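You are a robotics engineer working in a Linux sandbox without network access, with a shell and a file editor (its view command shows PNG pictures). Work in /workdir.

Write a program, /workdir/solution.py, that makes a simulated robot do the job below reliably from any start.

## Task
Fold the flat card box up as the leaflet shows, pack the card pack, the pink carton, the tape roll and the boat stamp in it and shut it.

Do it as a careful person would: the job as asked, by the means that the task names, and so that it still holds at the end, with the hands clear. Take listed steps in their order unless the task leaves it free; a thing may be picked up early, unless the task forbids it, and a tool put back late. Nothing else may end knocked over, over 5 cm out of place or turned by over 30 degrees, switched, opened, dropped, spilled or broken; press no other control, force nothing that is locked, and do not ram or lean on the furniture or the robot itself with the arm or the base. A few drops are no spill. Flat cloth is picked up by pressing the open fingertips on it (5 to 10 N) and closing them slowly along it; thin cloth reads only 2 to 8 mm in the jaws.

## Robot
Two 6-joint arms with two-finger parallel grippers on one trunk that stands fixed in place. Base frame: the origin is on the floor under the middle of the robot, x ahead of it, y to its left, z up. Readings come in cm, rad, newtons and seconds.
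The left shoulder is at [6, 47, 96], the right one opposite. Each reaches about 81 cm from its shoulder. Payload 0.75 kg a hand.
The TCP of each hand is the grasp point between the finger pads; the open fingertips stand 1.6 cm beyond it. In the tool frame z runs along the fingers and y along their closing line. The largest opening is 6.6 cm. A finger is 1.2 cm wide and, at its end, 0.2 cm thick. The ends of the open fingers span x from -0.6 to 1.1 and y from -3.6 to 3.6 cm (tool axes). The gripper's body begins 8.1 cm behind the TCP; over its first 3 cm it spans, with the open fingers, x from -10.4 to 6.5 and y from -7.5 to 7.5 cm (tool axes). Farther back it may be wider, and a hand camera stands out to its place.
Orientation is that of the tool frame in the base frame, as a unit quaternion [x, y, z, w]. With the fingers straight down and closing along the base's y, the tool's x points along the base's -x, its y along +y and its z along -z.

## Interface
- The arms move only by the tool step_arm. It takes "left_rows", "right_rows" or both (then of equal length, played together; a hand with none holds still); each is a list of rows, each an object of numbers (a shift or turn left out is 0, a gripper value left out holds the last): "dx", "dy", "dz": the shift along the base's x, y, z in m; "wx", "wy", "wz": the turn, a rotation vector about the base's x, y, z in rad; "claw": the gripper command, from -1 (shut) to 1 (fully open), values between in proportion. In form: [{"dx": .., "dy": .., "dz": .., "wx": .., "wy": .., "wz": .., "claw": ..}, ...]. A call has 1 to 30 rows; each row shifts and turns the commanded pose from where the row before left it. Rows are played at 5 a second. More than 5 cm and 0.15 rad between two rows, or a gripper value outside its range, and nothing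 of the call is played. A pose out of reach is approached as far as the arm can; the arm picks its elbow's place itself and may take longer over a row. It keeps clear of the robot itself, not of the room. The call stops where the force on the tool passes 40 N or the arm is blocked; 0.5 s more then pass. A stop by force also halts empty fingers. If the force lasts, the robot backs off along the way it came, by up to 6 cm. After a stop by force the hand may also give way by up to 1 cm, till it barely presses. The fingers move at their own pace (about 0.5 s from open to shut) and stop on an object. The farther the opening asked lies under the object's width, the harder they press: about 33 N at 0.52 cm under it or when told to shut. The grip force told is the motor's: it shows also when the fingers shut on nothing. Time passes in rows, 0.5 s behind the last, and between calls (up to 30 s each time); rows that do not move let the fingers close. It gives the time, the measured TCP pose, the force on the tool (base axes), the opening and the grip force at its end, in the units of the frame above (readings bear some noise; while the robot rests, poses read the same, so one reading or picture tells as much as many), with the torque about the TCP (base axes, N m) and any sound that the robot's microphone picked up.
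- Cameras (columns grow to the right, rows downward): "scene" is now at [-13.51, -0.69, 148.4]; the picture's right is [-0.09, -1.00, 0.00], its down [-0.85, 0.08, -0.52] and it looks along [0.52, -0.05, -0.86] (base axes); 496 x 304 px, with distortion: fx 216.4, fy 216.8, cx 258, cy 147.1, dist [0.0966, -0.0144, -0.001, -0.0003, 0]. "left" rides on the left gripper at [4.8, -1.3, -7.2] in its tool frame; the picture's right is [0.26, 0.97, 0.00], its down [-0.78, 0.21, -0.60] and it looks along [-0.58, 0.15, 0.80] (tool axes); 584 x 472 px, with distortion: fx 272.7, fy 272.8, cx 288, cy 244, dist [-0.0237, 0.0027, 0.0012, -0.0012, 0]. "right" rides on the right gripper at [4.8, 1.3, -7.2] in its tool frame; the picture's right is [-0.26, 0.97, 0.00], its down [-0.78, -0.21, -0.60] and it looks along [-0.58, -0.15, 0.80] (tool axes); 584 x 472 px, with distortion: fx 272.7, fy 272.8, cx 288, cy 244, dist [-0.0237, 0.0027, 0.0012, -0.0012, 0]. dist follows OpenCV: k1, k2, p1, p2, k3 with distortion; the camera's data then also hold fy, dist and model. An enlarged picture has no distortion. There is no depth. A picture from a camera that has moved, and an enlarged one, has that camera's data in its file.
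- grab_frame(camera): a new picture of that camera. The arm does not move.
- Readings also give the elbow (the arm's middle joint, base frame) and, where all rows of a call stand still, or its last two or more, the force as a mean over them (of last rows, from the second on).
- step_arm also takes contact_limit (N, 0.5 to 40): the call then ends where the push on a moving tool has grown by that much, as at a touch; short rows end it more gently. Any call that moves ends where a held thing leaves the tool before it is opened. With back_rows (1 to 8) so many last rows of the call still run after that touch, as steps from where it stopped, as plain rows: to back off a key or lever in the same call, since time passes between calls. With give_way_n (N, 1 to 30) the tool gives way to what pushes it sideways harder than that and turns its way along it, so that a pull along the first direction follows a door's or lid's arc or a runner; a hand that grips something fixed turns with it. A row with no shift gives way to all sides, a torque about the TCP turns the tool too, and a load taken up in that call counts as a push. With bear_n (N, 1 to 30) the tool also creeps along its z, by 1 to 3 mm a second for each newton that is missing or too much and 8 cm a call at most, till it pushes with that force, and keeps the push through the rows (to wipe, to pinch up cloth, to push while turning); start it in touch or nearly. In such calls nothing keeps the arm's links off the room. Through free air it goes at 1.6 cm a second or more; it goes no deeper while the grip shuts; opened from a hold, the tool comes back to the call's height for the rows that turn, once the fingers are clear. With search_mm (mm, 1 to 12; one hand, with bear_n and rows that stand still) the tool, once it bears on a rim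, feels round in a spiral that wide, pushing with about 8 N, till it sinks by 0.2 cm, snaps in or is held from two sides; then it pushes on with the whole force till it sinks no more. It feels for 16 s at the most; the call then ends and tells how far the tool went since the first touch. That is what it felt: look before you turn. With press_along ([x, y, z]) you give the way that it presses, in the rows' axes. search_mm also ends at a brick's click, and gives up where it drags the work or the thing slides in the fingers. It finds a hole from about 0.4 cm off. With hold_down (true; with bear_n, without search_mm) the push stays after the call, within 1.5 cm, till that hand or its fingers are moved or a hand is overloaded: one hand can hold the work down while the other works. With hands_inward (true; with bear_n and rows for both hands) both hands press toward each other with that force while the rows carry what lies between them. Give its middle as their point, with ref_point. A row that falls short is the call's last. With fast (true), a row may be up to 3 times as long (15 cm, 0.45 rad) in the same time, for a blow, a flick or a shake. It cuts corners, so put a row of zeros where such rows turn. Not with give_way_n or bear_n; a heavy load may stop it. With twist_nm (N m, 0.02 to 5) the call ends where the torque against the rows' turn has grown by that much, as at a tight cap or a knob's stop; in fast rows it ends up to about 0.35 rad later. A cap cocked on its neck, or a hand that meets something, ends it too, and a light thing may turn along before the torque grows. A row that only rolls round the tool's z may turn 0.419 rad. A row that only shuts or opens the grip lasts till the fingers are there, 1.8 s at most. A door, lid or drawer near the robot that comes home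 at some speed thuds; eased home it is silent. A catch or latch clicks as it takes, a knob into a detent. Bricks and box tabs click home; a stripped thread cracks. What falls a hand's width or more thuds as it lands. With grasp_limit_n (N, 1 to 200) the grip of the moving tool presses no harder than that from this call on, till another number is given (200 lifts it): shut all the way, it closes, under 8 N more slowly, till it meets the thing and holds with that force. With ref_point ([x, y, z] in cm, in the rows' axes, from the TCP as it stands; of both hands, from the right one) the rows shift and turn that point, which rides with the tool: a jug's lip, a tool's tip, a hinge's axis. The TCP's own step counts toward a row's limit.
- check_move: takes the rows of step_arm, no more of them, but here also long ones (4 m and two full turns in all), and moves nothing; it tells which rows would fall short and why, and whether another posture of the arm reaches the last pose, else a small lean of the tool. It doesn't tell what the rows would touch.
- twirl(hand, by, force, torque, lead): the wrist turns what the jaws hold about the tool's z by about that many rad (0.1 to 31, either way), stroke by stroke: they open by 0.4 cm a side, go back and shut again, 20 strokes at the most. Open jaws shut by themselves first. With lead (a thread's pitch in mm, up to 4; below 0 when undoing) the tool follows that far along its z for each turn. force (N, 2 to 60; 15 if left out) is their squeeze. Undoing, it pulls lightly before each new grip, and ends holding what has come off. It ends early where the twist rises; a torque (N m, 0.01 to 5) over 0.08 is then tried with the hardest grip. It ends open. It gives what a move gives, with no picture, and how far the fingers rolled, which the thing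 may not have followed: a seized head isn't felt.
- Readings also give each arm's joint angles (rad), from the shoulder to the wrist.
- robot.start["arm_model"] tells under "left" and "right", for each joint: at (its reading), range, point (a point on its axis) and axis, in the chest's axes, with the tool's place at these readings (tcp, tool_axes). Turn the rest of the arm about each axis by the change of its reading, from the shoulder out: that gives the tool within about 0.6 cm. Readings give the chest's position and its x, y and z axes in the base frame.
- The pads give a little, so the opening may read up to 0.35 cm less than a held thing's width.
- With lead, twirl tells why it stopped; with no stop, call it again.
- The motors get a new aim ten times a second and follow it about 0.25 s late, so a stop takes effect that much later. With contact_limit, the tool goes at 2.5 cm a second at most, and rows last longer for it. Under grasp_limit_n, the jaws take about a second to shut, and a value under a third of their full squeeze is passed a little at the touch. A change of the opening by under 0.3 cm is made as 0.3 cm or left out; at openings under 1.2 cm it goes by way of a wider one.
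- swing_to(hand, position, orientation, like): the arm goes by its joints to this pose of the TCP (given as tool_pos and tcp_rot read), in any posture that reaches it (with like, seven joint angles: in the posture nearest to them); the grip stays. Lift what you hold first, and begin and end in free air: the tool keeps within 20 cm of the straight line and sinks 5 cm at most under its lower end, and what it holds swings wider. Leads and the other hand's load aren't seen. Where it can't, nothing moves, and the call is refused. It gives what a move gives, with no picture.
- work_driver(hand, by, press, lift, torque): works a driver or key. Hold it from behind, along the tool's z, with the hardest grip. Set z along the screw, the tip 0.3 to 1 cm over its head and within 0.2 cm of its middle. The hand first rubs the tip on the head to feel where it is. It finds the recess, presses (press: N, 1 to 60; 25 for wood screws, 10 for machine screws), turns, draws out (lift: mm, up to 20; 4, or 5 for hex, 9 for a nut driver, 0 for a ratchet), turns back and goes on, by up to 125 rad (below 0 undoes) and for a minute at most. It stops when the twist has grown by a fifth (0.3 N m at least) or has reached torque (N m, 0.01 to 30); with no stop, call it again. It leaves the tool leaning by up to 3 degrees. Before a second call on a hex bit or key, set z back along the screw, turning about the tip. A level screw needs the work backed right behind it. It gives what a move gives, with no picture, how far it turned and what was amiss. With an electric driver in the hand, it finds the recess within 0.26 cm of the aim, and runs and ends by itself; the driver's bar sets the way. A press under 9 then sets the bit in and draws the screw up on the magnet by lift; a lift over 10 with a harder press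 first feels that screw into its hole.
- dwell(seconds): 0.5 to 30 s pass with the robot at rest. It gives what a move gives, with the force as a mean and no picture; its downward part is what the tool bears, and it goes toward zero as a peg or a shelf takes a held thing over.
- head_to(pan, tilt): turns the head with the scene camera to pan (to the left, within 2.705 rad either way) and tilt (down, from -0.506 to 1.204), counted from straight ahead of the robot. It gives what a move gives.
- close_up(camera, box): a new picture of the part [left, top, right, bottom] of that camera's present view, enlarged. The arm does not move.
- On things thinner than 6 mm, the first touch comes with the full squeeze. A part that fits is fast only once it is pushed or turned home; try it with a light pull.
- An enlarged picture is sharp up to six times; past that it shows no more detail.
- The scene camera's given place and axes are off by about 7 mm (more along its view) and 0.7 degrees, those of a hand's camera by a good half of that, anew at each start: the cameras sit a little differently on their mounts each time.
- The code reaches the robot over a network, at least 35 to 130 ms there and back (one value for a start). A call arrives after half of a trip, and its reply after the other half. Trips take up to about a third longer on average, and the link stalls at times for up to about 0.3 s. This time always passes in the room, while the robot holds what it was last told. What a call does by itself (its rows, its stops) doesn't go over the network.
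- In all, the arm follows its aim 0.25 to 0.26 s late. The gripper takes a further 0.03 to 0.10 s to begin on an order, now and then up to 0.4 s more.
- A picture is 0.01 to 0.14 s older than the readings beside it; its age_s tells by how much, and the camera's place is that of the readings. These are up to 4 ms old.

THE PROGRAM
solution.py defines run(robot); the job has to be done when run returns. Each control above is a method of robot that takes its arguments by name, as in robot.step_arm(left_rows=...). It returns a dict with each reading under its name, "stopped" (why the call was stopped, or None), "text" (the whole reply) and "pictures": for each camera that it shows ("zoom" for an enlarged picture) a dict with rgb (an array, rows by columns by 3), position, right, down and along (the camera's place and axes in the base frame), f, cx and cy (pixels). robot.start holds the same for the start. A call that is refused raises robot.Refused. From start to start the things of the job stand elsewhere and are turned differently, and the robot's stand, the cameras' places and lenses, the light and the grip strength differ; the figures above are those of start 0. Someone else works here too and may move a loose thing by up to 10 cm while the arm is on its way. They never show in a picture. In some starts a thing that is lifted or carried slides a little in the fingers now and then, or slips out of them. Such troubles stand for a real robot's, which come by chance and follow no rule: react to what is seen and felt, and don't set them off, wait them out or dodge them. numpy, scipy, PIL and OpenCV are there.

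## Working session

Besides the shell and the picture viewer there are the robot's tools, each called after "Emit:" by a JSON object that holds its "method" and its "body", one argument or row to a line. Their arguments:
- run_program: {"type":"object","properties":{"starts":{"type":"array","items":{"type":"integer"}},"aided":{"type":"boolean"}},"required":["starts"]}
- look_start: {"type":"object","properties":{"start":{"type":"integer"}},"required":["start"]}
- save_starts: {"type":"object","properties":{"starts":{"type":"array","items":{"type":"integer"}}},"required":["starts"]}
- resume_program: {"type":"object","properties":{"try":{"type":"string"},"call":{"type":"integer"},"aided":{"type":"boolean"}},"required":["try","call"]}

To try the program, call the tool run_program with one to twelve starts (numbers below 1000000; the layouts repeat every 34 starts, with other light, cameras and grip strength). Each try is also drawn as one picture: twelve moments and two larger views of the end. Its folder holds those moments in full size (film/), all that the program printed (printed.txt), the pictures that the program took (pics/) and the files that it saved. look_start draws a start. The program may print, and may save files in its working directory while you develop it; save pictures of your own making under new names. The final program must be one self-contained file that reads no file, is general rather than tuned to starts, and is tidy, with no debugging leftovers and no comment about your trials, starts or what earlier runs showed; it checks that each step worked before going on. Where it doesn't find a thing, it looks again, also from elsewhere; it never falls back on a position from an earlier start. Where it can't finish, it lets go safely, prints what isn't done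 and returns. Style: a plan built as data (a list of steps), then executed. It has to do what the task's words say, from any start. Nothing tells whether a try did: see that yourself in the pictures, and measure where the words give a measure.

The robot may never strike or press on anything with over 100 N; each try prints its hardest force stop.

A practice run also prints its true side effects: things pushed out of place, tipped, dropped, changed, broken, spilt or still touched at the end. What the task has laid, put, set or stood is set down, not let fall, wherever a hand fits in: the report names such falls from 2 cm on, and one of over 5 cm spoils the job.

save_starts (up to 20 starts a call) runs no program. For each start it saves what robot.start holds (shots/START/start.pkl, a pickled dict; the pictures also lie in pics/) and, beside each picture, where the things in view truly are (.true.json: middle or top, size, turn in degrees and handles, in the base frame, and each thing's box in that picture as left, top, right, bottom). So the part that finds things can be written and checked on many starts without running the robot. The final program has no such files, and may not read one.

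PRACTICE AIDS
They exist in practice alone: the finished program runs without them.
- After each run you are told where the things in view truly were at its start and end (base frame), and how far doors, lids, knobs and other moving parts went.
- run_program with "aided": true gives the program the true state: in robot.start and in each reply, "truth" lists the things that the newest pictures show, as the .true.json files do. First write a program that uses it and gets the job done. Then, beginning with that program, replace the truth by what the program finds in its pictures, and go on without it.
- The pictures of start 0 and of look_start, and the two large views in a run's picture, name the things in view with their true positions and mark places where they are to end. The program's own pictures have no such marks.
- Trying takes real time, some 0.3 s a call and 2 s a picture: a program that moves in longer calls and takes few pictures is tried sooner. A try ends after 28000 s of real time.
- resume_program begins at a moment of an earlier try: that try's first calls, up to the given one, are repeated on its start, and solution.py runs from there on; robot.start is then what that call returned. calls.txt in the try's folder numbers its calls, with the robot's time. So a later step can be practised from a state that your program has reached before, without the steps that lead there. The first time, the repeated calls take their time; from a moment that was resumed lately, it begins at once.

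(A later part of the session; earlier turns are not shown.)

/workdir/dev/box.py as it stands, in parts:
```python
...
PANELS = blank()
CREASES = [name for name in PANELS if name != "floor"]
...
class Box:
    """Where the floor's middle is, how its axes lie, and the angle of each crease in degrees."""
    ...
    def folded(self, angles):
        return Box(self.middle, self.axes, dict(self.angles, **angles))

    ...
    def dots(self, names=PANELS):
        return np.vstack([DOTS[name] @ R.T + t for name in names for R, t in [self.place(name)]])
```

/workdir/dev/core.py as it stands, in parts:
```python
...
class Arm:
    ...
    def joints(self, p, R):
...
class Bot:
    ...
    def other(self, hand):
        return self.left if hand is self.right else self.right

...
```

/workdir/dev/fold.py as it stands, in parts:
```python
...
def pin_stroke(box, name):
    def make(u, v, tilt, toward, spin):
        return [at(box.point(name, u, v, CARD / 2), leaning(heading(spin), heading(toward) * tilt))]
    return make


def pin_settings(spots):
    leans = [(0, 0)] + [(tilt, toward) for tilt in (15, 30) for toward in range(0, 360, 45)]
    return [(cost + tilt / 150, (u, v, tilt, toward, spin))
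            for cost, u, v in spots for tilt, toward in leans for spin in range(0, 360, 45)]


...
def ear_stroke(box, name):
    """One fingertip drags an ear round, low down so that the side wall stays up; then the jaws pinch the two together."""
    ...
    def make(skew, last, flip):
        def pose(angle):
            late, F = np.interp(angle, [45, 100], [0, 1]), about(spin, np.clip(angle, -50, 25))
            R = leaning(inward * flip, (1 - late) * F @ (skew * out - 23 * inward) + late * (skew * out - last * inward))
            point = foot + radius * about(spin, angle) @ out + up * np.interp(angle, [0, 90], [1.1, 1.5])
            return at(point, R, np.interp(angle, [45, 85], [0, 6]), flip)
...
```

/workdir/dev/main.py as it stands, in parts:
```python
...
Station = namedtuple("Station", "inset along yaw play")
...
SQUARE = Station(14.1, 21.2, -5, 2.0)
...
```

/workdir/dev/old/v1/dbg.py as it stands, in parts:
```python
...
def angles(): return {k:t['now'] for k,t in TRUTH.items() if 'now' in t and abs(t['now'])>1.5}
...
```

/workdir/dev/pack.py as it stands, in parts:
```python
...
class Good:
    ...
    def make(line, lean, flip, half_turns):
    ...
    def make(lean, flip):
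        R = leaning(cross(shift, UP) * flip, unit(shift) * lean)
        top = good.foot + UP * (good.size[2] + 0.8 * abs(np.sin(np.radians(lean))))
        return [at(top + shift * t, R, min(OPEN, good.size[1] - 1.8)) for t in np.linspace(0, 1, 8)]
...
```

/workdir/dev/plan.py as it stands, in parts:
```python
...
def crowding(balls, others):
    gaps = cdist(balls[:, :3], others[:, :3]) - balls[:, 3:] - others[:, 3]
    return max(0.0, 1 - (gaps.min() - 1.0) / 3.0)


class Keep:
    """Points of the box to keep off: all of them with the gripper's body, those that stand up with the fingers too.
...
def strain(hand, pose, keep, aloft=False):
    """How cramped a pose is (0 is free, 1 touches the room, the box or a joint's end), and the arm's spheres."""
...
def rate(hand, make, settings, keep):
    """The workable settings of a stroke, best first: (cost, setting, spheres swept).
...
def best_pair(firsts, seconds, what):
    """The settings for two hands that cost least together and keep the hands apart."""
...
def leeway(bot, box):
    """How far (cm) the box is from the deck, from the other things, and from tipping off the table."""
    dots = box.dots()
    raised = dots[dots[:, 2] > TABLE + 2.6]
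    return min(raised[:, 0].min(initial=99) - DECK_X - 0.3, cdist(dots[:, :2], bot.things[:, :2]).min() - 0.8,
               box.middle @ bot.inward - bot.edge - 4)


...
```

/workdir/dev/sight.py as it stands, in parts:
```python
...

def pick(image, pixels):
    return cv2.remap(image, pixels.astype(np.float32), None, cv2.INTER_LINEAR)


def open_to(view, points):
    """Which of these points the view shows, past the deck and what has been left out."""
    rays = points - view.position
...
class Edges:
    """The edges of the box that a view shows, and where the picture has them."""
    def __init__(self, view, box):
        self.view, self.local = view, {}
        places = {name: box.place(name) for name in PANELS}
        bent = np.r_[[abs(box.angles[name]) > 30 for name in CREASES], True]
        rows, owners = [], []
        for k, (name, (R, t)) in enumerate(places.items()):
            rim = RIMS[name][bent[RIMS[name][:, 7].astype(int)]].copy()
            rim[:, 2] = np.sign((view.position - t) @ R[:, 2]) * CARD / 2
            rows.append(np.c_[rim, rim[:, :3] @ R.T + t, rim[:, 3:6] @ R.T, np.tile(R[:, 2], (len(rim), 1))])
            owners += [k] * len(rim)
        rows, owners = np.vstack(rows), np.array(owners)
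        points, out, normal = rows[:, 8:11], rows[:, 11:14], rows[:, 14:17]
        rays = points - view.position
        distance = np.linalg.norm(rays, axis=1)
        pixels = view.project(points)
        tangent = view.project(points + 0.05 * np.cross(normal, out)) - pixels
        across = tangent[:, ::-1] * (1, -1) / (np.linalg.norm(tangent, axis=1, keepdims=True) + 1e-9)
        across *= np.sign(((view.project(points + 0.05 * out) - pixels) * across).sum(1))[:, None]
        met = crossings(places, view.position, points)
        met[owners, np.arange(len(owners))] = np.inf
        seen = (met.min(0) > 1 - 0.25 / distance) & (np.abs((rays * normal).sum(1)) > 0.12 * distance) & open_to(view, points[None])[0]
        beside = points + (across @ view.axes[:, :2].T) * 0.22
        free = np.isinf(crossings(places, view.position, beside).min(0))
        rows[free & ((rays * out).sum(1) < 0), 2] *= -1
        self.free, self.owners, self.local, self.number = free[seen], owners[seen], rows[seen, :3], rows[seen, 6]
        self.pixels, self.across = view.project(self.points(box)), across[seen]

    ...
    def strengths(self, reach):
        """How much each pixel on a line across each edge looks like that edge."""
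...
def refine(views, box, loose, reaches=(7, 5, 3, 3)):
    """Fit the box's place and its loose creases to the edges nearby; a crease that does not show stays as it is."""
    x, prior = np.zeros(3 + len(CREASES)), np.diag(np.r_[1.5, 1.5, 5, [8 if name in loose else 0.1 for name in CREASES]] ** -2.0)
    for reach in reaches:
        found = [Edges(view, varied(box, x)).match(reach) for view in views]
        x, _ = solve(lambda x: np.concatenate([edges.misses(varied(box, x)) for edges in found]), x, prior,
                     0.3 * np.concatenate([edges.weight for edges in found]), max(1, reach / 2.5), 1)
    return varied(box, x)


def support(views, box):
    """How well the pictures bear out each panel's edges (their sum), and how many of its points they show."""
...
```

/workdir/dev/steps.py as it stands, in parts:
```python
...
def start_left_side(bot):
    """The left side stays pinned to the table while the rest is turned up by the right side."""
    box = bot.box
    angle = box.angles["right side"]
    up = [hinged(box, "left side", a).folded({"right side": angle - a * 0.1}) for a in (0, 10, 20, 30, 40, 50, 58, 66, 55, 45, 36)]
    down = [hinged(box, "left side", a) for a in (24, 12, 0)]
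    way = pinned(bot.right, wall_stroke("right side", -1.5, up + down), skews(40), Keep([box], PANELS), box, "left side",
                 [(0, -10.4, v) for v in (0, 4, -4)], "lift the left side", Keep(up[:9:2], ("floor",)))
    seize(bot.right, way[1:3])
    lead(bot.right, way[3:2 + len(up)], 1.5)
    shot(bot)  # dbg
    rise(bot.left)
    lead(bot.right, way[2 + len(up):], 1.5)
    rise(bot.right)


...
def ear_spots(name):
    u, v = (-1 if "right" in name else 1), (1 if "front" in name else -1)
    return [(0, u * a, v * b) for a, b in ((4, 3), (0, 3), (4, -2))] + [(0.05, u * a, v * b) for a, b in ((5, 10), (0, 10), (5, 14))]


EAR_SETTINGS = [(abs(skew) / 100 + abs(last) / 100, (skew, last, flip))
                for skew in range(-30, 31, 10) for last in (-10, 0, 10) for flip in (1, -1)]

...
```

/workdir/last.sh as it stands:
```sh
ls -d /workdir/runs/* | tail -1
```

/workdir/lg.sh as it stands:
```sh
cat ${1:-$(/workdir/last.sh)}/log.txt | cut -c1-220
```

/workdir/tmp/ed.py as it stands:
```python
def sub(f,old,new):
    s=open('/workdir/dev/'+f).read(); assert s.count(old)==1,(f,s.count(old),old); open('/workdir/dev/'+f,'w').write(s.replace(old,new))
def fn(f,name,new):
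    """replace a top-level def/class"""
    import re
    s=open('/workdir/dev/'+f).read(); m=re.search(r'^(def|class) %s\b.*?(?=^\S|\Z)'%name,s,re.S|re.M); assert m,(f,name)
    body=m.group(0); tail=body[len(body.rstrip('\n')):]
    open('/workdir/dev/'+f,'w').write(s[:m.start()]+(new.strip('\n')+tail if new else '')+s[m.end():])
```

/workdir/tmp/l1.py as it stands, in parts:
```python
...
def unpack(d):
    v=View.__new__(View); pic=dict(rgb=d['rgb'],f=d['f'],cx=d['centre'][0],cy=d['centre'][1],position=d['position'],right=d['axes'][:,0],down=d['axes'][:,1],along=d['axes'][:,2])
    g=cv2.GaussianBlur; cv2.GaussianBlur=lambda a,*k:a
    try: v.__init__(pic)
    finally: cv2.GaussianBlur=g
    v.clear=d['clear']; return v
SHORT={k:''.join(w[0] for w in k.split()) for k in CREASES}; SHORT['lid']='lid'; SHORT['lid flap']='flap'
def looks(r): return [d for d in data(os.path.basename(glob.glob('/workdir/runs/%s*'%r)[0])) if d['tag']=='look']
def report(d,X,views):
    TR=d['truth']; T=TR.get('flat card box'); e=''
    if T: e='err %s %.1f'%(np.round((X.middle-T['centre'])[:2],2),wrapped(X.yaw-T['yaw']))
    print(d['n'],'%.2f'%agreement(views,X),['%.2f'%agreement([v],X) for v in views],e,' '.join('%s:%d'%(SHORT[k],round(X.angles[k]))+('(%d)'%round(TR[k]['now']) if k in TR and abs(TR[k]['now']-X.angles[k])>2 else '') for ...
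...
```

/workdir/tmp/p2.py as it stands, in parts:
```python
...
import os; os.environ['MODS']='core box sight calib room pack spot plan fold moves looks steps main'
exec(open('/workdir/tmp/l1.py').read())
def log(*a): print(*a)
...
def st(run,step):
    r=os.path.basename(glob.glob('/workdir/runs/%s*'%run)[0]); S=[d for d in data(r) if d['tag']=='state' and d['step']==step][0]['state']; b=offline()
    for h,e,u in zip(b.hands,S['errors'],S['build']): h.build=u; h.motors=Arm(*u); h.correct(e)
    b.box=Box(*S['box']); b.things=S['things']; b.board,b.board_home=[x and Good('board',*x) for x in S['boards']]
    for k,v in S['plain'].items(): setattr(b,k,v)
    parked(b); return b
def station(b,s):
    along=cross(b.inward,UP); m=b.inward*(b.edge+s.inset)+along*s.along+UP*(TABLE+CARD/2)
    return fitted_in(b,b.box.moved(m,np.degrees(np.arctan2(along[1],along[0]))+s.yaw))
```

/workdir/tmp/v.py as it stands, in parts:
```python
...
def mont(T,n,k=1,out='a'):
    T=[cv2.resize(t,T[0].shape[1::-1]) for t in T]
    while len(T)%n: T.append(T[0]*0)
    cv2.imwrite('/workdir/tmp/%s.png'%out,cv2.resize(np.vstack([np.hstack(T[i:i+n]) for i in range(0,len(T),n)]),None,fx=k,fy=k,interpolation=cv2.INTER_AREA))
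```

```bash
cd /workdir; for r in $(ls -d runs/* | tail -2); do echo == $r; ./lg.sh $r; done
```

```text
== runs/066_start1
   blank [36.12 11.74 74.14] -44.09000878055533 0.8388231896720271
   calib 9 9 [1.71 0.19 0.53]
   calib 16 16 [0.14 0.07 0.13]
   calib 16 16 [0. 0. 0.]
   board 0.52 [58.75 -9.5  74.  ] 134
STEP lift the right side 49
  bring [29.23  2.91 74.14] -51.0
   confirm 0.79
  look 72 0.68 [29.   3.3] -51 err [0.6 0.2] 1 rs:1 ls:2
   chose lift the right side [0.   0.02 0.05] ((0, 1), (-6, 4, 0, 0, 135))
   confirm 0.75
  look 97 0.67 [28.9  3.6] -51 err [0.6 0.2] 1 rs:46
STEP lift the left side 97
  bring [32.51  5.59 74.14] -49.00000000000001
   none fits left [18, 0, 0, 0, 0, 0, 0]
   carry right 0.11376672733467316 3 3 [(0.11, 'right')]
   confirm 0.65
  look 110 0.67 [31.9  6.1] -49 err [0.6 0.2] 1 rs:44 ls:2
   chose lift the left side [0.2 0.1 0. ] ((-20, 1), (-10.4, 4, 15, 45, 270))
   confirm 0.64
  look 131 0.51 [31.6  6.1] -48 err [0.6 0.2] 1 rs:43 ls:26
STEP stand up the right side 131
  bring [35.19  5.92 74.14] -49.00000000000001
   none fits left [18, 0, 0, 0, 0, 0, 0]
   carry right 0.3011063487404887 2 2 [(0.3, 'right')]
   confirm 0.50
  look 147 0.52 [34.1  6.5] -48 err [0.6 0.1] 1 rs:41 ls:26
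   chose fold the right side [0.08 0.1  0.  ] ((3, 30, 25, 0, -1), (-3, 4, 15, 90, 135))
   confirm 0.56
  look 185 0.60 [34.1  6.9] -48 err [0.8 0.3] 1 rs:83 rfe:0(-31) rbe:0(-31) ls:25
STEP stand up the left side 185
   chose fold the left side [0.35 0.1  0.  ] ((0, 30, 25, 30, 1), (3, -4, 15, 225, 45))
   confirm 0.55
  look 216 0.66 [33.9  6.7] -48 err [0.6 0.2] 1 rs:83 rfe:0(-31) rbe:0(-31) ls:81 lfe:0(-28) lbe:0(-28)
STEP fold in the right front ear 216
   chose fold the right front ear [0.   0.05 0.  ] ((0, 0, 1), (-5, 10, 0, 0, 135))
   confirm 0.56
   STOP 230 stopped in row 3 (right hand): the force on the tool passed its limit at 42 N (the reading
  TROUBLE the right hand was stopped
  look 246 0.70 [33.6  7.6] -46 err [0.7 0.2] 0 rs:81 rfe:-31 rbe:0(-30) ls:80 lfe:0(-28) lbe:0(-28)
STEP fold in the right front ear 246
  bring [35.19  5.92 74.14] -49.00000000000001
   none fits left [18, 0, 0, 0, 0, 0, 0]
   none fits right [12, 6, 0, 0, 0, 0, 0]
   carry left 0.016737663960268486 2 2 [(0.02, 'left'), (0.13, 'right')]
   confirm 0.65
  look 263 0.68 [34.8  6.1] -49 err [0.6 0.2] 0 rs:81 rbe:0(-30) ls:80 lfe:0(-28) lbe:0(-28)
   chose fold the right front ear [0.03 0.05 0.  ] ((0, 0, 1), (-5, 10, 0, 0, 135))
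   confirm 0.64
  look 301 0.69 [34.7  6.2] -48 err [0.7 0.2] 1 rs:84 rfe:90 rbe:0(-30) ls:81 lfe:0(-28) lbe:0(-27)
STEP fold in the left back ear 301
   chose fold the left back ear [0.32 0.05 0.  ] ((30, 0, -1), (5, -10, 0, 0, 0))
   confirm 0.65
   STOP 315 stopped in row 2 (left hand): the force on the tool passed its limit at 54 N (the readings
  TROUBLE the left hand was stopped
  look 331 0.69 [34.2  6.8] -44 err [0.6 0.2] 1 rs:83 rbe:0(-30) ls:69 lfe:0(-19) lbe:-22
STEP fold in the left back ear 331
  bring [35.19  5.92 74.14] -49.00000000000001
   none fits left [18, 0, 0, 0, 0, 0, 0]
   none fits right [12, 6, 0, 0, 0, 0, 0]
   carry right 0.13024909199014284 2 2 [(0.3, 'left'), (0.13, 'right')]
   confirm 0.68
  look 348 0.71 [34.6  6.6] -47 err [0.7 0.3] 1 rs:83 rbe:0(-30) ls:71 lfe:0(-21)
   chose fold the left back ear [0.54 0.05 0.  ] ((30, 0, -1), (5, -10, 0, 0, 0))
   confirm 0.61
  TROUBLE the left arm can't get to [33. 21. 81.]
(view, varied(box, x)).match(reach) for view in views]
             ~~~~~~~~~~~~~~~~~~~~~~~~~~~~~~~~~^^^^^^^
  File "solution.py", line 508, in match
    raw = self.strengths(reach)
  File "solution.py", line 497, in strengths
    warm, shade, clear = (pick(image, lines) for image in (self.view.warm, self.view.shade, self.view.clear))
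    ^^^^^^^^^^^^^^^^^^
  File "solution.py", line 497, in <genexpr>
    warm, shade, clear = (pick(image, lines) for image in (self.view.warm, self.view.shade, self.view.clear))
                          ~~~~^^^^^^^^^^^^^^
  File "solution.py", line 407, in pick
    return cv2.remap(image, pixels.astype(np.float32), None, cv2.INTER_LINEAR)
           ~~~~~~~~~^^^^^^^^^^^^^^^^^^^^^^^^^^^^^^^^^^^^^^^^^^^^^^^^^^^^^^^^^^
cv2.error: OpenCV(4.12.0) /io/opencv/modules/imgproc/src/imgwarp.cpp:1703: error: (-215:Assertion failed) !_map1.empty() in function 'remap'


end 792 cpu 42 {'step_arm': (267, 670), 'head_to': (1, 1), 'grab_frame': (77, 67), 'close_up': (28, 15)}
== runs/066_start3
   blank [38.62 11.41 74.14] -45.110727526215136 0.7516911132629593
   calib 14 14 [-0.59  0.16  0.25]
   calib 16 16 [-0.19  0.03 -0.08]
   calib 16 16 [-0.  0. -0.]
   board 0.52 [57.   -8.75 74.  ] 132
STEP lift the right side 54
  bring [29.56  2.69 74.14] -52.00000000000001
   confirm 0.76
  look 77 0.66 [29.4  2.8] -52 err [0.6 0.1] 0 rs:-1 ls:-1
   chose lift the right side [0.   0.02 0.02] ((0, 1), (-6, 4, 0, 0, 135))
   confirm 0.74
  look 100 0.65 [29.3  2.9] -52 err [0.6 0.1] -0 rs:46
STEP lift the left side 100
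  bring [32.88  5.3  74.14] -50.00000000000001
   none fits left [18, 0, 0, 0, 0, 0, 0]
   carry right 0.10924325393723239 3 3 [(0.11, 'right')]
   confirm 0.62
  look 113 0.65 [32.   5.9] -51 err [0.6 0.2] 0 rs:43 ls:1
   chose lift the left side [0.2  0.11 0.  ] ((-20, 1), (-10.4, 4, 15, 45, 270))
   confirm 0.65
  look 137 0.49 [31.9  6. ] -50 err [0.8 0.3] -1 rs:43 ls:25
  look 141 0.50 [31.9  6.1] -49 err [0.8 0.4] -0 rs:42 ls:25
  look 145 0.51 [31.9  6. ] -49 err [0.8 0.3] -0 rs:42 ls:25
STEP stand up the right side 145
  bring [35.57  5.59 74.14] -50.00000000000001
   none fits left [18, 0, 0, 0, 0, 0, 0]
   carry right 0.31388676466966625 2 2 [(0.31, 'right')]
   confirm 0.47
  look 158 0.50 [34.2  6.1] -49 err [0.5 0.1] -0 rs:38(41) ls:24
   chose fold the right side [0.08 0.1  0.  ] ((3, 30, 25, 0, -1), (-3, 4, 15, 90, 135))
   confirm 0.52
  look 201 0.64 [34.   6.4] -49 err [0.7 0.1] -0 rs:83 rfe:0(-31) rbe:0(-31) ls:23
STEP stand up the left side 201
   chose fold the left side [0.38 0.04 0.01] ((3, 30, 25, 30, 1), (3, -4, 0, 0, 45))
   confirm 0.63
  look 234 0.65 [34.   6.4] -50 err [0.6 0.2] 0 rs:83 rfe:0(-31) rbe:0(-31) ls:80 lfe:0(-29) lbe:0(-28)
STEP fold in the right front ear 234
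   chose fold the right front ear [0.   0.05 0.  ] ((0, 0, 1), (-5, 10, 0, 0, 135))
   confirm 0.60
   STOP 246 stopped in row 3 (right hand): the force on the tool passed its limit at 48 N (the reading
  TROUBLE the right hand was stopped
  look 262 0.68 [33.6  7.3] -48 err [0.6 0.2] -0 rs:81 rfe:-30 rbe:0(-30) ls:79 lfe:0(-29) lbe:0(-28)
STEP fold in the right front ear 262
  bring [35.57  5.59 74.14] -50.00000000000001
   none fits left [18, 0, 0, 0, 0, 0, 0]
   none fits right [12, 6, 0, 0, 0, 0, 0]
   carry left 0.001765702145548457 2 2 [(0.0, 'left'), (0.1, 'right')]
   confirm 0.66
  look 278 0.68 [35.3  5.7] -50 err [0.7 0.1] 0 rs:82 rbe:0(-30) ls:78 lfe:0(-29) lbe:0(-28)
   chose fold the right front ear [0.01 0.05 0.  ] ((0, 0, 1), (-5, 10, 0, 0, 135))
   confirm 0.66
  look 317 0.68 [35.  6.] -49 err [0.6 0.1] 0 rs:84 rfe:90 rbe:0(-30) ls:81 lfe:0(-29) lbe:0(-26)
STEP fold in the left back ear 317
   chose fold the left back ear [0.3  0.05 0.  ] ((30, 0, -1), (5, -10, 0, 0, 0))
   confirm 0.63
   STOP 329 stopped in row 3 (left hand): the force on the tool passed its limit at 40 N (the readings
  TROUBLE the left hand was stopped
  look 345 0.70 [35.1  5.9] -49 err [0.6 0.1] -0 rs:83 rbe:0(-30) ls:72 lfe:0(-25) lbe:-23
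STEP fold in the left back ear 345
   chose fold the left back ear [0.4  0.05 0.  ] ((30, 0, -1), (5, -10, 0, 0, 0))
   confirm 0.61
   STOP 365 stopped in row 2 (left hand): the force on the tool passed its limit at 42 N (the readings
  TROUBLE the left hand was stopped
  look 381 0.70 [34.9  5.9] -48 err [0.6 0.1] 1 rs:82 rbe:0(-30) ls:78 lfe:0(-25) lbe:-11
STEP fold in the left back ear 381
   chose fold the left back ear [0.37 0.05 0.  ] ((30, 0, -1), (5, -10, 0, 0, 0))
   confirm 0.65
(view, varied(box, x)).match(reach) for view in views]
             ~~~~~~~~~~~~~~~~~~~~~~~~~~~~~~~~~^^^^^^^
  File "solution.py", line 508, in match
    raw = self.strengths(reach)
  File "solution.py", line 497, in strengths
    warm, shade, clear = (pick(image, lines) for image in (self.view.warm, self.view.shade, self.view.clear))
    ^^^^^^^^^^^^^^^^^^
  File "solution.py", line 497, in <genexpr>
    warm, shade, clear = (pick(image, lines) for image in (self.view.warm, self.view.shade, self.view.clear))
                          ~~~~^^^^^^^^^^^^^^
  File "solution.py", line 407, in pick
    return cv2.remap(image, pixels.astype(np.float32), None, cv2.INTER_LINEAR)
           ~~~~~~~~~^^^^^^^^^^^^^^^^^^^^^^^^^^^^^^^^^^^^^^^^^^^^^^^^^^^^^^^^^^
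cv2.error: OpenCV(4.12.0) /io/opencv/modules/imgproc/src/imgwarp.cpp:1703: error: (-215:Assertion failed) !_map1.empty() in function 'remap'


end 996 cpu 51 {'step_arm': (332, 851), 'head_to': (1, 1), 'grab_frame': (82, 76), 'close_up': (30, 19)}
```

```bash
cd /workdir; cat > tmp/l2.py <<'E'
exec(open('/workdir/tmp/l1.py').read())
d=[d for d in looks(sys.argv[1]) if d['n']==int(sys.argv[2])][0]; views=[unpack(v) for v in d['views']]; X=Box(*d['box']); report(d,X,views)
print({SHORT[k]:round(v['now']) for k,v in d['truth'].items() if k in SHORT}, d['truth']['flat card box']['tilt'])
for v in views:
    t,c=support([v],X); print(' '.join('%s:%.1f/%d'%(SHORT.get(k,k),a/max(b,1),b) for k,a,b in zip(PANELS,t,c) if b))
def draw2(v,X):
    im=np.ascontiguousarray(v.rgb[...,::-1].astype(np.uint8)); im=cv2.resize(im,None,fx=2,fy=2,interpolation=cv2.INTER_CUBIC); E=Edges(v,X)
    if not len(E.pixels): return im
    s=(E.strengths(2) * (0.6, 0.95, 1, 0.95, 0.6)).max(1)
    for p,f,k in zip(E.pixels,E.free,s): cv2.circle(im,tuple(int(x) for x in (p+.5)*2),2,(0,255,0) if k>0.4 else (0,0,255) if f else (255,0,0),-1)
    lo=np.maximum(0,E.pixels.min(0)*2-30).astype(int); hi=(E.pixels.max(0)*2+30).astype(int); im=im[lo[1]:hi[1],lo[0]:hi[0]]
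    k=min(640/im.shape[1],480/im.shape[0]); im=cv2.resize(im,None,fx=k,fy=k); o=np.zeros((482,642,3),np.uint8); o[:im.shape[0],:im.shape[1]]=im; return o
mont([draw2(v,X) for v in views],3,0.8)
E
python3 tmp/l2.py 066_start3 158
```

```text
158 0.50 ['0.59', '0.41', '0.51'] err [0.55 0.12] -0.1 rs:38(41) ls:24(26)
{'fw': 0, 'wt': -1, 'ls': 26, 'lfe': 0, 'iw': -1, 'bw': 6, 'rs': 41, 'rfe': 0, 'lbe': 1, 'rbe': 0, 'llw': 1, 'lid': 0, 'flap': 0, 'rlw': 0} 0
floor:0.6/58 fw:0.5/11 wt:0.4/1 iw:0.8/22 bw:0.3/19 lid:0.1/4 flap:0.2/42 rs:0.6/54 rfe:0.7/28 rbe:0.7/25 rlw:0.6/26 ls:0.9/26 lfe:0.6/3 lbe:0.7/25 llw:0.7/26
floor:0.3/58 fw:0.2/19 wt:0.2/2 iw:0.6/17 bw:0.2/19 lid:0.1/4 flap:0.3/42 rs:0.4/54 rfe:0.5/28 rbe:0.3/25 rlw:0.4/26 ls:0.9/27 lfe:0.5/22 lbe:0.7/25 llw:0.4/26
floor:0.4/55 fw:0.4/9 wt:0.6/1 iw:0.4/37 bw:0.3/19 lid:0.5/4 flap:0.4/42 rs:0.6/48 rfe:0.6/28 rlw:0.7/24 ls:0.8/11 lbe:0.5/25 llw:0.7/26
```

View /workdir/tmp/a.png

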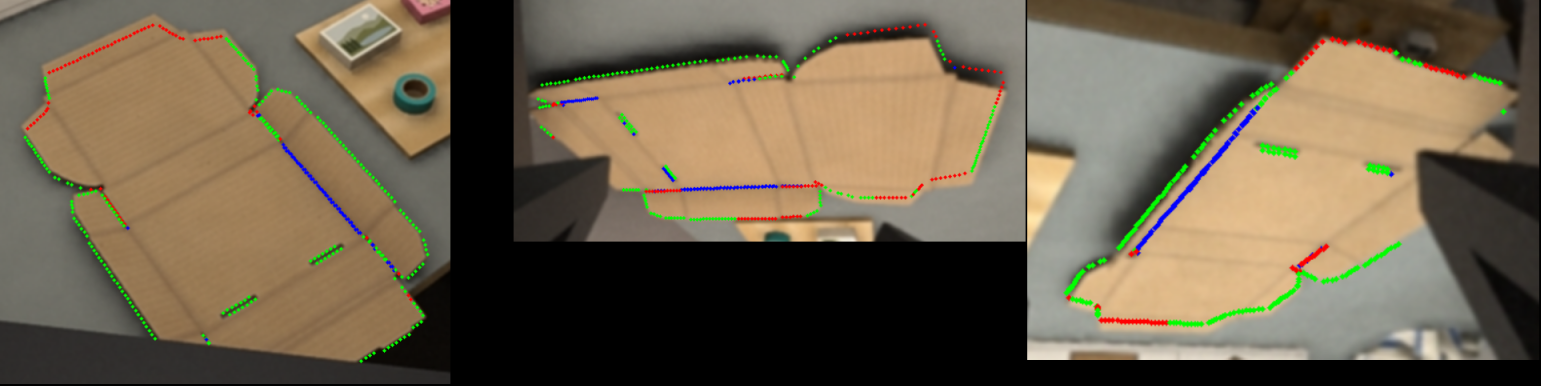

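```bash
cd /workdir; python3 - <<'E'
exec(open('/workdir/tmp/ed.py').read())
sub('sight.py',"8 if name in loose else 0.1 for","8 if name in loose else 1.5 for")
sub('sight.py',"abs(box.angles[name]) > 30 for","abs(box.angles[name]) > 50 for")
fn('sight.py','pick','''
def pick(image, pixels):
    if not pixels.size:
        return np.zeros(pixels.shape[:-1], image.dtype)
    return cv2.remap(image, pixels.astype(np.float32), None, cv2.INTER_LINEAR)
''')
E
python3 tmp/l1.py 066_start1 066_start3 | cut -c1-150 | awk 'NR%2==1'; cat > tmp/t1.py <<'E'
exec(open('/workdir/tmp/p2.py').read())
for r in ('066_start1','066_start3'):
  b=st(r,5); box=station(b,SQUARE).folded({'left back ear':-28,'left front ear':-28,'right back ear':-30,'back wall':5})
  name='left back ear'; make=ear_stroke(box,name); keep=Keep([box],(name,PANELS[name][0]))
  R=rate(b.left,make,EAR_SETTINGS,keep); print([(round(c,2),s) for c,s,_ in R[:6]])
  for p in make(*R[0][1]): s,_=strain(b.left,p,keep); print('%.2f'%s,b.left.why,b.left.arm.joints(*p[:2]))
E
python3 tmp/t1.py
```

```text
1.2s 72 0.68 ['0.81', '0.67', '0.57'] err [0.64 0.17] 1.2 rs:1 ls:2
1.2s 110 0.71 ['0.82', '0.67', '0.62'] err [0.63 0.23] 0.9 rs:46 ls:1
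2.5s 147 0.70 ['0.82', '0.64', '0.62'] err [0.62 0.17] 1.2 rs:41 ls:26
3.0s 216 0.68 ['0.74', '0.68', '0.65'] err [0.61 0.22] 0.7 rs:83 rfe:-2(-31) rbe:0(-31) ls:82 lfe:0(-28) lbe:-1(-28)
2.1s 263 0.69 ['0.79', '0.65', '0.66'] err [0.6  0.21] 0.4 rs:81 rbe:1(-30) ls:80 lfe:-1(-28) lbe:-1(-28)
2.9s 331 0.70 ['0.76', '0.71', '0.64'] err [0.61 0.19] 0.7 rs:83 rbe:1(-30) ls:69(66) lfe:-1(-19) lbe:-21
1.1s 77 0.67 ['0.76', '0.65', '0.60'] err [0.65 0.08] -0.1 rs:-1 ls:-1
2.2s 113 0.68 ['0.75', '0.63', '0.65'] err [0.6  0.15] 0.4 rs:44 ls:1
2.7s 141 0.67 ['0.74', '0.62', '0.63'] err [0.62 0.12] -0.4 rs:43 ls:24
1.7s 158 0.66 ['0.76', '0.56', '0.66'] err [0.59 0.15] 0.0 rs:38(41) ls:24(26)
3.1s 234 0.65 ['0.72', '0.61', '0.64'] err [0.62 0.14] 0.2 rs:82 rfe:-1(-31) rbe:1(-31) ls:80 lfe:0(-29) lbe:-1(-28)
2.3s 278 0.68 ['0.77', '0.63', '0.66'] err [0.68 0.14] 0.5 rs:82 rbe:1(-30) ls:78 lfe:0(-29) lbe:-1(-28)
2.3s 345 0.71 ['0.78', '0.68', '0.68'] err [0.62 0.11] 0.1 rs:83 rbe:1(-30) ls:73 lfe:0(-25) lbe:-22
[(np.float64(0.41), (30, 0, -1)), (np.float64(0.51), (30, -10, -1)), (np.float64(0.51), (30, 10, -1))]
0.34 0 [-0.73  0.96  2.26 -2.77  0.4   1.42]
0.32 0 [-0.64  0.95  2.21 -2.37  0.4   1.08]
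0.11 0 [-0.53  0.91  2.11 -1.77  0.47  0.55]
0.00 0 [-0.47  0.86  1.97 -1.33  0.59  0.12]
0.00 4 [-0.45  0.79  1.8  -1.03  0.74 -0.21]
0.00 4 [-0.46  0.72  1.63 -0.83  0.91 -0.47]
0.20 4 [-0.48  0.66  1.5  -0.72  1.03 -0.63]
0.13 4 [-0.5   0.65  1.47 -0.72  1.03 -0.65]
0.00 4 [-0.53  0.66  1.48 -0.68  1.02 -0.7 ]
0.00 4 [-0.56  0.68  1.51 -0.64  1.01 -0.76]
0.00 0 [-0.59  0.71  1.53 -0.6   1.   -0.82]
0.00 0 [-0.63  0.71  1.52 -0.56  1.   -0.89]
0.00 0 [-0.65  0.72  1.55 -0.57  0.98 -0.89]
0.00 0 [-0.66  0.74  1.58 -0.58  0.96 -0.89]
0.00 0 [-0.67  0.74  1.57 -0.58  0.96 -0.9 ]
0.00 0 [-0.67  0.74  1.57 -0.58  0.96 -0.9 ]
[(np.float64(0.42), (30, 0, -1)), (np.float64(0.52), (30, -10, -1)), (np.float64(0.52), (30, 10, -1))]
0.35 0 [-0.68  0.97  2.25 -2.74  0.4   1.36]
0.31 0 [-0.59  0.95  2.19 -2.33  0.41  1.01]
0.03 0 [-0.49  0.91  2.08 -1.75  0.49  0.49]
0.00 0 [-0.43  0.85  1.94 -1.34  0.62  0.08]
0.00 4 [-0.41  0.78  1.77 -1.06  0.78 -0.23]
0.00 4 [-0.42  0.7   1.59 -0.87  0.96 -0.48]
0.18 4 [-0.45  0.64  1.46 -0.77  1.08 -0.63]
0.10 4 [-0.47  0.63  1.43 -0.77  1.08 -0.65]
0.00 4 [-0.49  0.65  1.45 -0.73  1.07 -0.71]
0.00 4 [-0.52  0.67  1.47 -0.69  1.05 -0.76]
0.00 0 [-0.56  0.69  1.5  -0.65  1.04 -0.82]
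0.00 0 [-0.59  0.7   1.49 -0.61  1.05 -0.88]
0.00 0 [-0.61  0.71  1.52 -0.62  1.03 -0.89]
0.00 0 [-0.62  0.73  1.55 -0.63  1.01 -0.89]
0.00 0 [-0.64  0.73  1.54 -0.63  1.01 -0.9 ]
0.00 0 [-0.64  0.73  1.54 -0.63  1.01 -0.9 ]
```

```bash
cd /workdir; cat > tmp/t2.py <<'E'
exec(open('/workdir/tmp/p2.py').read())
def log(*a): pass
b=st('066_start3',5)
EARS=[n for n in CREASES if 'ear' in n]
b.box=b.box.folded(dict(dict.fromkeys(EARS,-30),**{'back wall':5}))
names=EARS[int(sys.argv[1])::2]
for name in names:
  print(name)
  for inset,along in ((12,23),(15,22),(18,17),(20,12)):
    row=[]
    for yaw in range(-45,136,15):
        box=station(b,Station(inset,along,yaw,1)); cell=''
        if leeway(b,box)<0: row.append('   xx  '); continue
        for h in b.hands:
            R=rate(h,ear_stroke(box,name),EAR_SETTINGS,Keep([box],(name,PANELS[name][0]))); cell+=(' %2d'%min(99,R[0][0]*100) if R else '  -')
        row.append(cell+'|')
    print('%2d %2d'%(inset,along),''.join(row))
print('     ',''.join('%5d  '%y for y in range(-45,136,15)))
E
python3 tmp/t2.py 0 > tmp/o0 & python3 tmp/t2.py 1 > tmp/o1; wait; cat tmp/o0 tmp/o1
```

```text
right front ear
12 23    xx    - 30|  -  0|  -  0|  - 37|  -  -|  -  -|  -  -|  -  -| 59  -| 27  -| 20  -| 33  -|
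15 22  75 85|  - 11|  -  0|  - 12|  - 99|  -  -|  -  -|  -  -| 99  -| 57  -| 27  -| 10  -| 26  -|
18 17  67 85|  - 20|  - 19|  - 41|  -  -|  -  -|  -  -|  -  -| 72  -| 38  -| 19  -| 10  -| 21  -|
20 12  62  -| 30  -| 59 40|  - 86|  -  -| 99  -| 73  -| 37  -| 28  -| 12  -|  0  -| 10  -| 20  -|
left front ear
12 23    xx    -  -|  -  -|  -  -|  -  -|  -  -|  -  -|  -  -| 79 79|  - 12|  -  7|  -  7|  -  5|
15 22   -  -| 99  -|  -  -|  -  -|  -  -|  -  -|  -  -|  -  -| 66 63|  - 20|  -  4|  - 11|  - 16|
18 17   -  -|  -  -|  -  -|  -  -|  -  -|  -  -|  -  -|  -  -| 57 57| 51  8| 99 10|  - 21|  - 38|
20 12  99  -|  -  -|  -  -|  -  -|  -  -|  -  -|  -  -|  -  -|  -  -| 14 30| 28 40| 51 62| 93 78|
        -45    -30    -15      0     15     30     45     60     75     90    105    120    135  
right back ear
12 23    xx    - 45|  - 76|  -  -|  -  -|  -  -|  -  -|  1  -|  0  -|  0  -|  4  -| 22  -|  -  -|
15 22   - 32|  - 76|  - 76|  -  -|  -  -|  -  -| 99  -|  3  -|  0  -|  0  -|  3  -| 10  -| 33  -|
18 17   - 33|  - 76|  -  -|  -  -|  -  -| 79  -| 28  -|  0  -|  0  -|  0  -|  1  -| 10  -| 22  -|
20 12  91 67|  -  -|  -  -|  -  -| 50  -|  5  -|  0  -|  0  -|  0  -|  0  -|  3  -| 20  -| 95  -|
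left back ear
12 23    xx   33  -| 38  -| 99  -| 47  -|  -  -|  -  -|  -  -|  -  -|  -  -|  -  -|  -  -|  -  -|
15 22  20  -| 33  -| 39  -| 99  -| 42  -|  -  -|  -  -|  -  -|  -  -|  -  -|  -  -| 76 75|  - 34|
18 17  20  -| 33  -| 33  -| 44  -| 55  -|  -  -|  -  -|  -  -|  -  -|  -  -|  -  -| 75 75| 67 51|
20 12  20  -| 25  -| 33  -| 33  -| 63  -|  -  -|  -  -|  -  -|  -  -|  -  -|  -  -| 94  -| 75  -|
        -45    -30    -15      0     15     30     45     60     75     90    105    120    135  
```

```bash
cd /workdir; python3 - <<'E'
exec(open('/workdir/tmp/ed.py').read())
sub('fold.py',"np.clip(angle, -50, 25)","np.clip(angle, -25, 25)")
sub('steps.py',"for skew in range(-30, 31, 10) for last in (-10, 0, 10)","for skew in range(-30, 41, 10) for last in (-10, 0, 10)")
sub('steps.py',"(0, 10, 20, 30, 40, 50, 58, 66, 55, 45, 36)","(0, 10, 20, 30, 40, 48, 55, 61, 52, 43, 34)")
E
cat > tmp/t3.py <<'E'
exec(open('/workdir/tmp/p2.py').read())
def log(*a): pass
b=st('066_start3',5)
EARS=[n for n in CREASES if 'ear' in n]
b.box=b.box.folded(dict(dict.fromkeys(EARS,-30),**{'back wall':4}))
def cost(box,h,name):
    try:
        A=rate(h,ear_stroke(box,name),EAR_SETTINGS,Keep([box],(name,PANELS[name][0]))); B=rate(b.other(h),pin_stroke(box,'floor'),pin_settings(ear_spots(name)),Keep([box]))
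        s,p=best_pair(A,B,''); a=[r for r in A if r[1]==s][0]; c=[r for r in B if r[1]==p][0]
        q=np.array([h.arm.joints(*x[:2]) for x in ear_stroke(box,name)(*s)])
        return '%2d+%2d+%2d b%.1f'%(100*a[0],100*c[0],100*crowding(a[2],c[2])**2,q[:,4].min())
    except Trouble: return '      -      '
if sys.argv[1]=='0': L=[(i,a,y) for i,a in ((14,21),(16,22),(17,19)) for y in (-30,-20,-10,-5)]; J=[(b.right,'right front ear'),(b.left,'left back ear')]
else: L=[(i,a,y) for i,a in ((15,22),(17,21),(18.4,17),(19,19)) for y in (77,87,97)]; J=[(b.right,'left front ear'),(b.left,'right back ear')]
for i,a,y in L:
    box=station(b,Station(i,a,y,1)); d=box.dots(); print(i,a,y,box.middle[:2],'%.1f'%leeway(b,box),'minx %.0f'%d[:,0].min(),[cost(box,*j) for j in J])
E
python3 tmp/t3.py 0 > tmp/o0 & python3 tmp/t3.py 1 > tmp/o1; wait; cat tmp/o0 tmp/o1
```

```text
14 21 -30 [35.36 10.66] 1.2 minx 18 ['20+ 5+ 0 b0.5', '14+ 5+ 0 b0.4']
14 21 -20 [34.36  6.66] 1.2 minx 17 [' 2+ 5+ 0 b0.5', '21+ 5+ 0 b0.5']
14 21 -10 [35.36  5.66] 1.5 minx 18 [' 0+ 5+ 0 b0.6', '30+ 5+ 0 b0.6']
14 21 -5 [35.36  5.66] 1.3 minx 18 [' 0+ 5+ 0 b0.6', '30+ 5+ 0 b0.5']
16 22 -30 [35.48 10.36] 0.9 minx 18 ['17+ 5+ 0 b0.5', '13+ 5+ 0 b0.4']
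16 22 -20 [37.48  8.36] 1.3 minx 20 [' 5+ 5+ 0 b0.5', '20+ 5+ 0 b0.5']
16 22 -10 [37.48  6.36] 2.4 minx 20 [' 2+ 5+ 0 b0.6', '30+ 5+ 0 b0.6']
16 22 -5 [37.48  6.36] 3.4 minx 20 [' 6+ 5+ 0 b0.7', '30+ 5+ 0 b0.5']
17 19 -30 [36.06 11.19] 1.4 minx 19 ['13+ 5+ 0 b0.5', '12+ 7+ 0 b0.5']
17 19 -20 [36.06  9.19] 2.6 minx 18 [' 5+ 5+ 0 b0.5', '20+ 5+ 0 b0.5']
17 19 -10 [36.06  9.19] 2.2 minx 18 ['15+ 5+ 0 b0.6', '30+ 5+ 0 b0.6']
17 19 -5 [36.06  9.19] 2.0 minx 19 ['13+ 5+ 0 b0.4', '30+ 5+ 0 b0.6']
15 22 77 [34.77  8.66] 1.3 minx 14 ['83+ 0+ 0 b0.4', ' 0+ 5+ 0 b0.8']
15 22 87 [34.77  7.66] 1.2 minx 12 ['14+ 5+ 0 b0.4', ' 0+ 5+ 0 b0.7']
15 22 97 [34.77  7.66] 1.2 minx 10 ['11+ 5+ 0 b0.4', ' 0+10+ 0 b0.5']
17 21 77 [35.48  8.78] 1.0 minx 14 ['71+ 0+ 0 b0.4', ' 0+ 5+ 0 b0.8']
17 21 87 [36.48  8.78] 1.0 minx 14 [' 5+ 5+ 0 b0.4', ' 0+ 8+ 0 b0.7']
17 21 97 [35.48  8.78] 1.4 minx 10 [' 5+ 5+ 0 b0.4', ' 0+10+ 0 b0.6']
18.4 17 77 [35.64 11.6 ] 2.3 minx 14 ['57+ 5+ 0 b0.4', ' 0+ 6+ 0 b0.8']
18.4 17 87 [35.64 11.6 ] 2.0 minx 13 ['10+ 5+ 0 b0.5', ' 0+15+ 0 b0.7']
18.4 17 97 [35.64 11.6 ] 2.3 minx 11 ['10+ 5+ 0 b0.5', ' 0+15+ 0 b0.6']
19 19 77 [37.48 10.61] 1.0 minx 16 [' 9+ 5+ 0 b0.5', ' 0+ 8+ 0 b0.8']
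19 19 87 [37.48 10.61] 1.7 minx 15 ['10+ 5+ 0 b0.5', ' 0+15+ 0 b0.7']
19 19 97 [37.48 10.61] 1.4 minx 12 ['10+ 5+ 0 b0.5', ' 0+15+ 0 b0.6']
```

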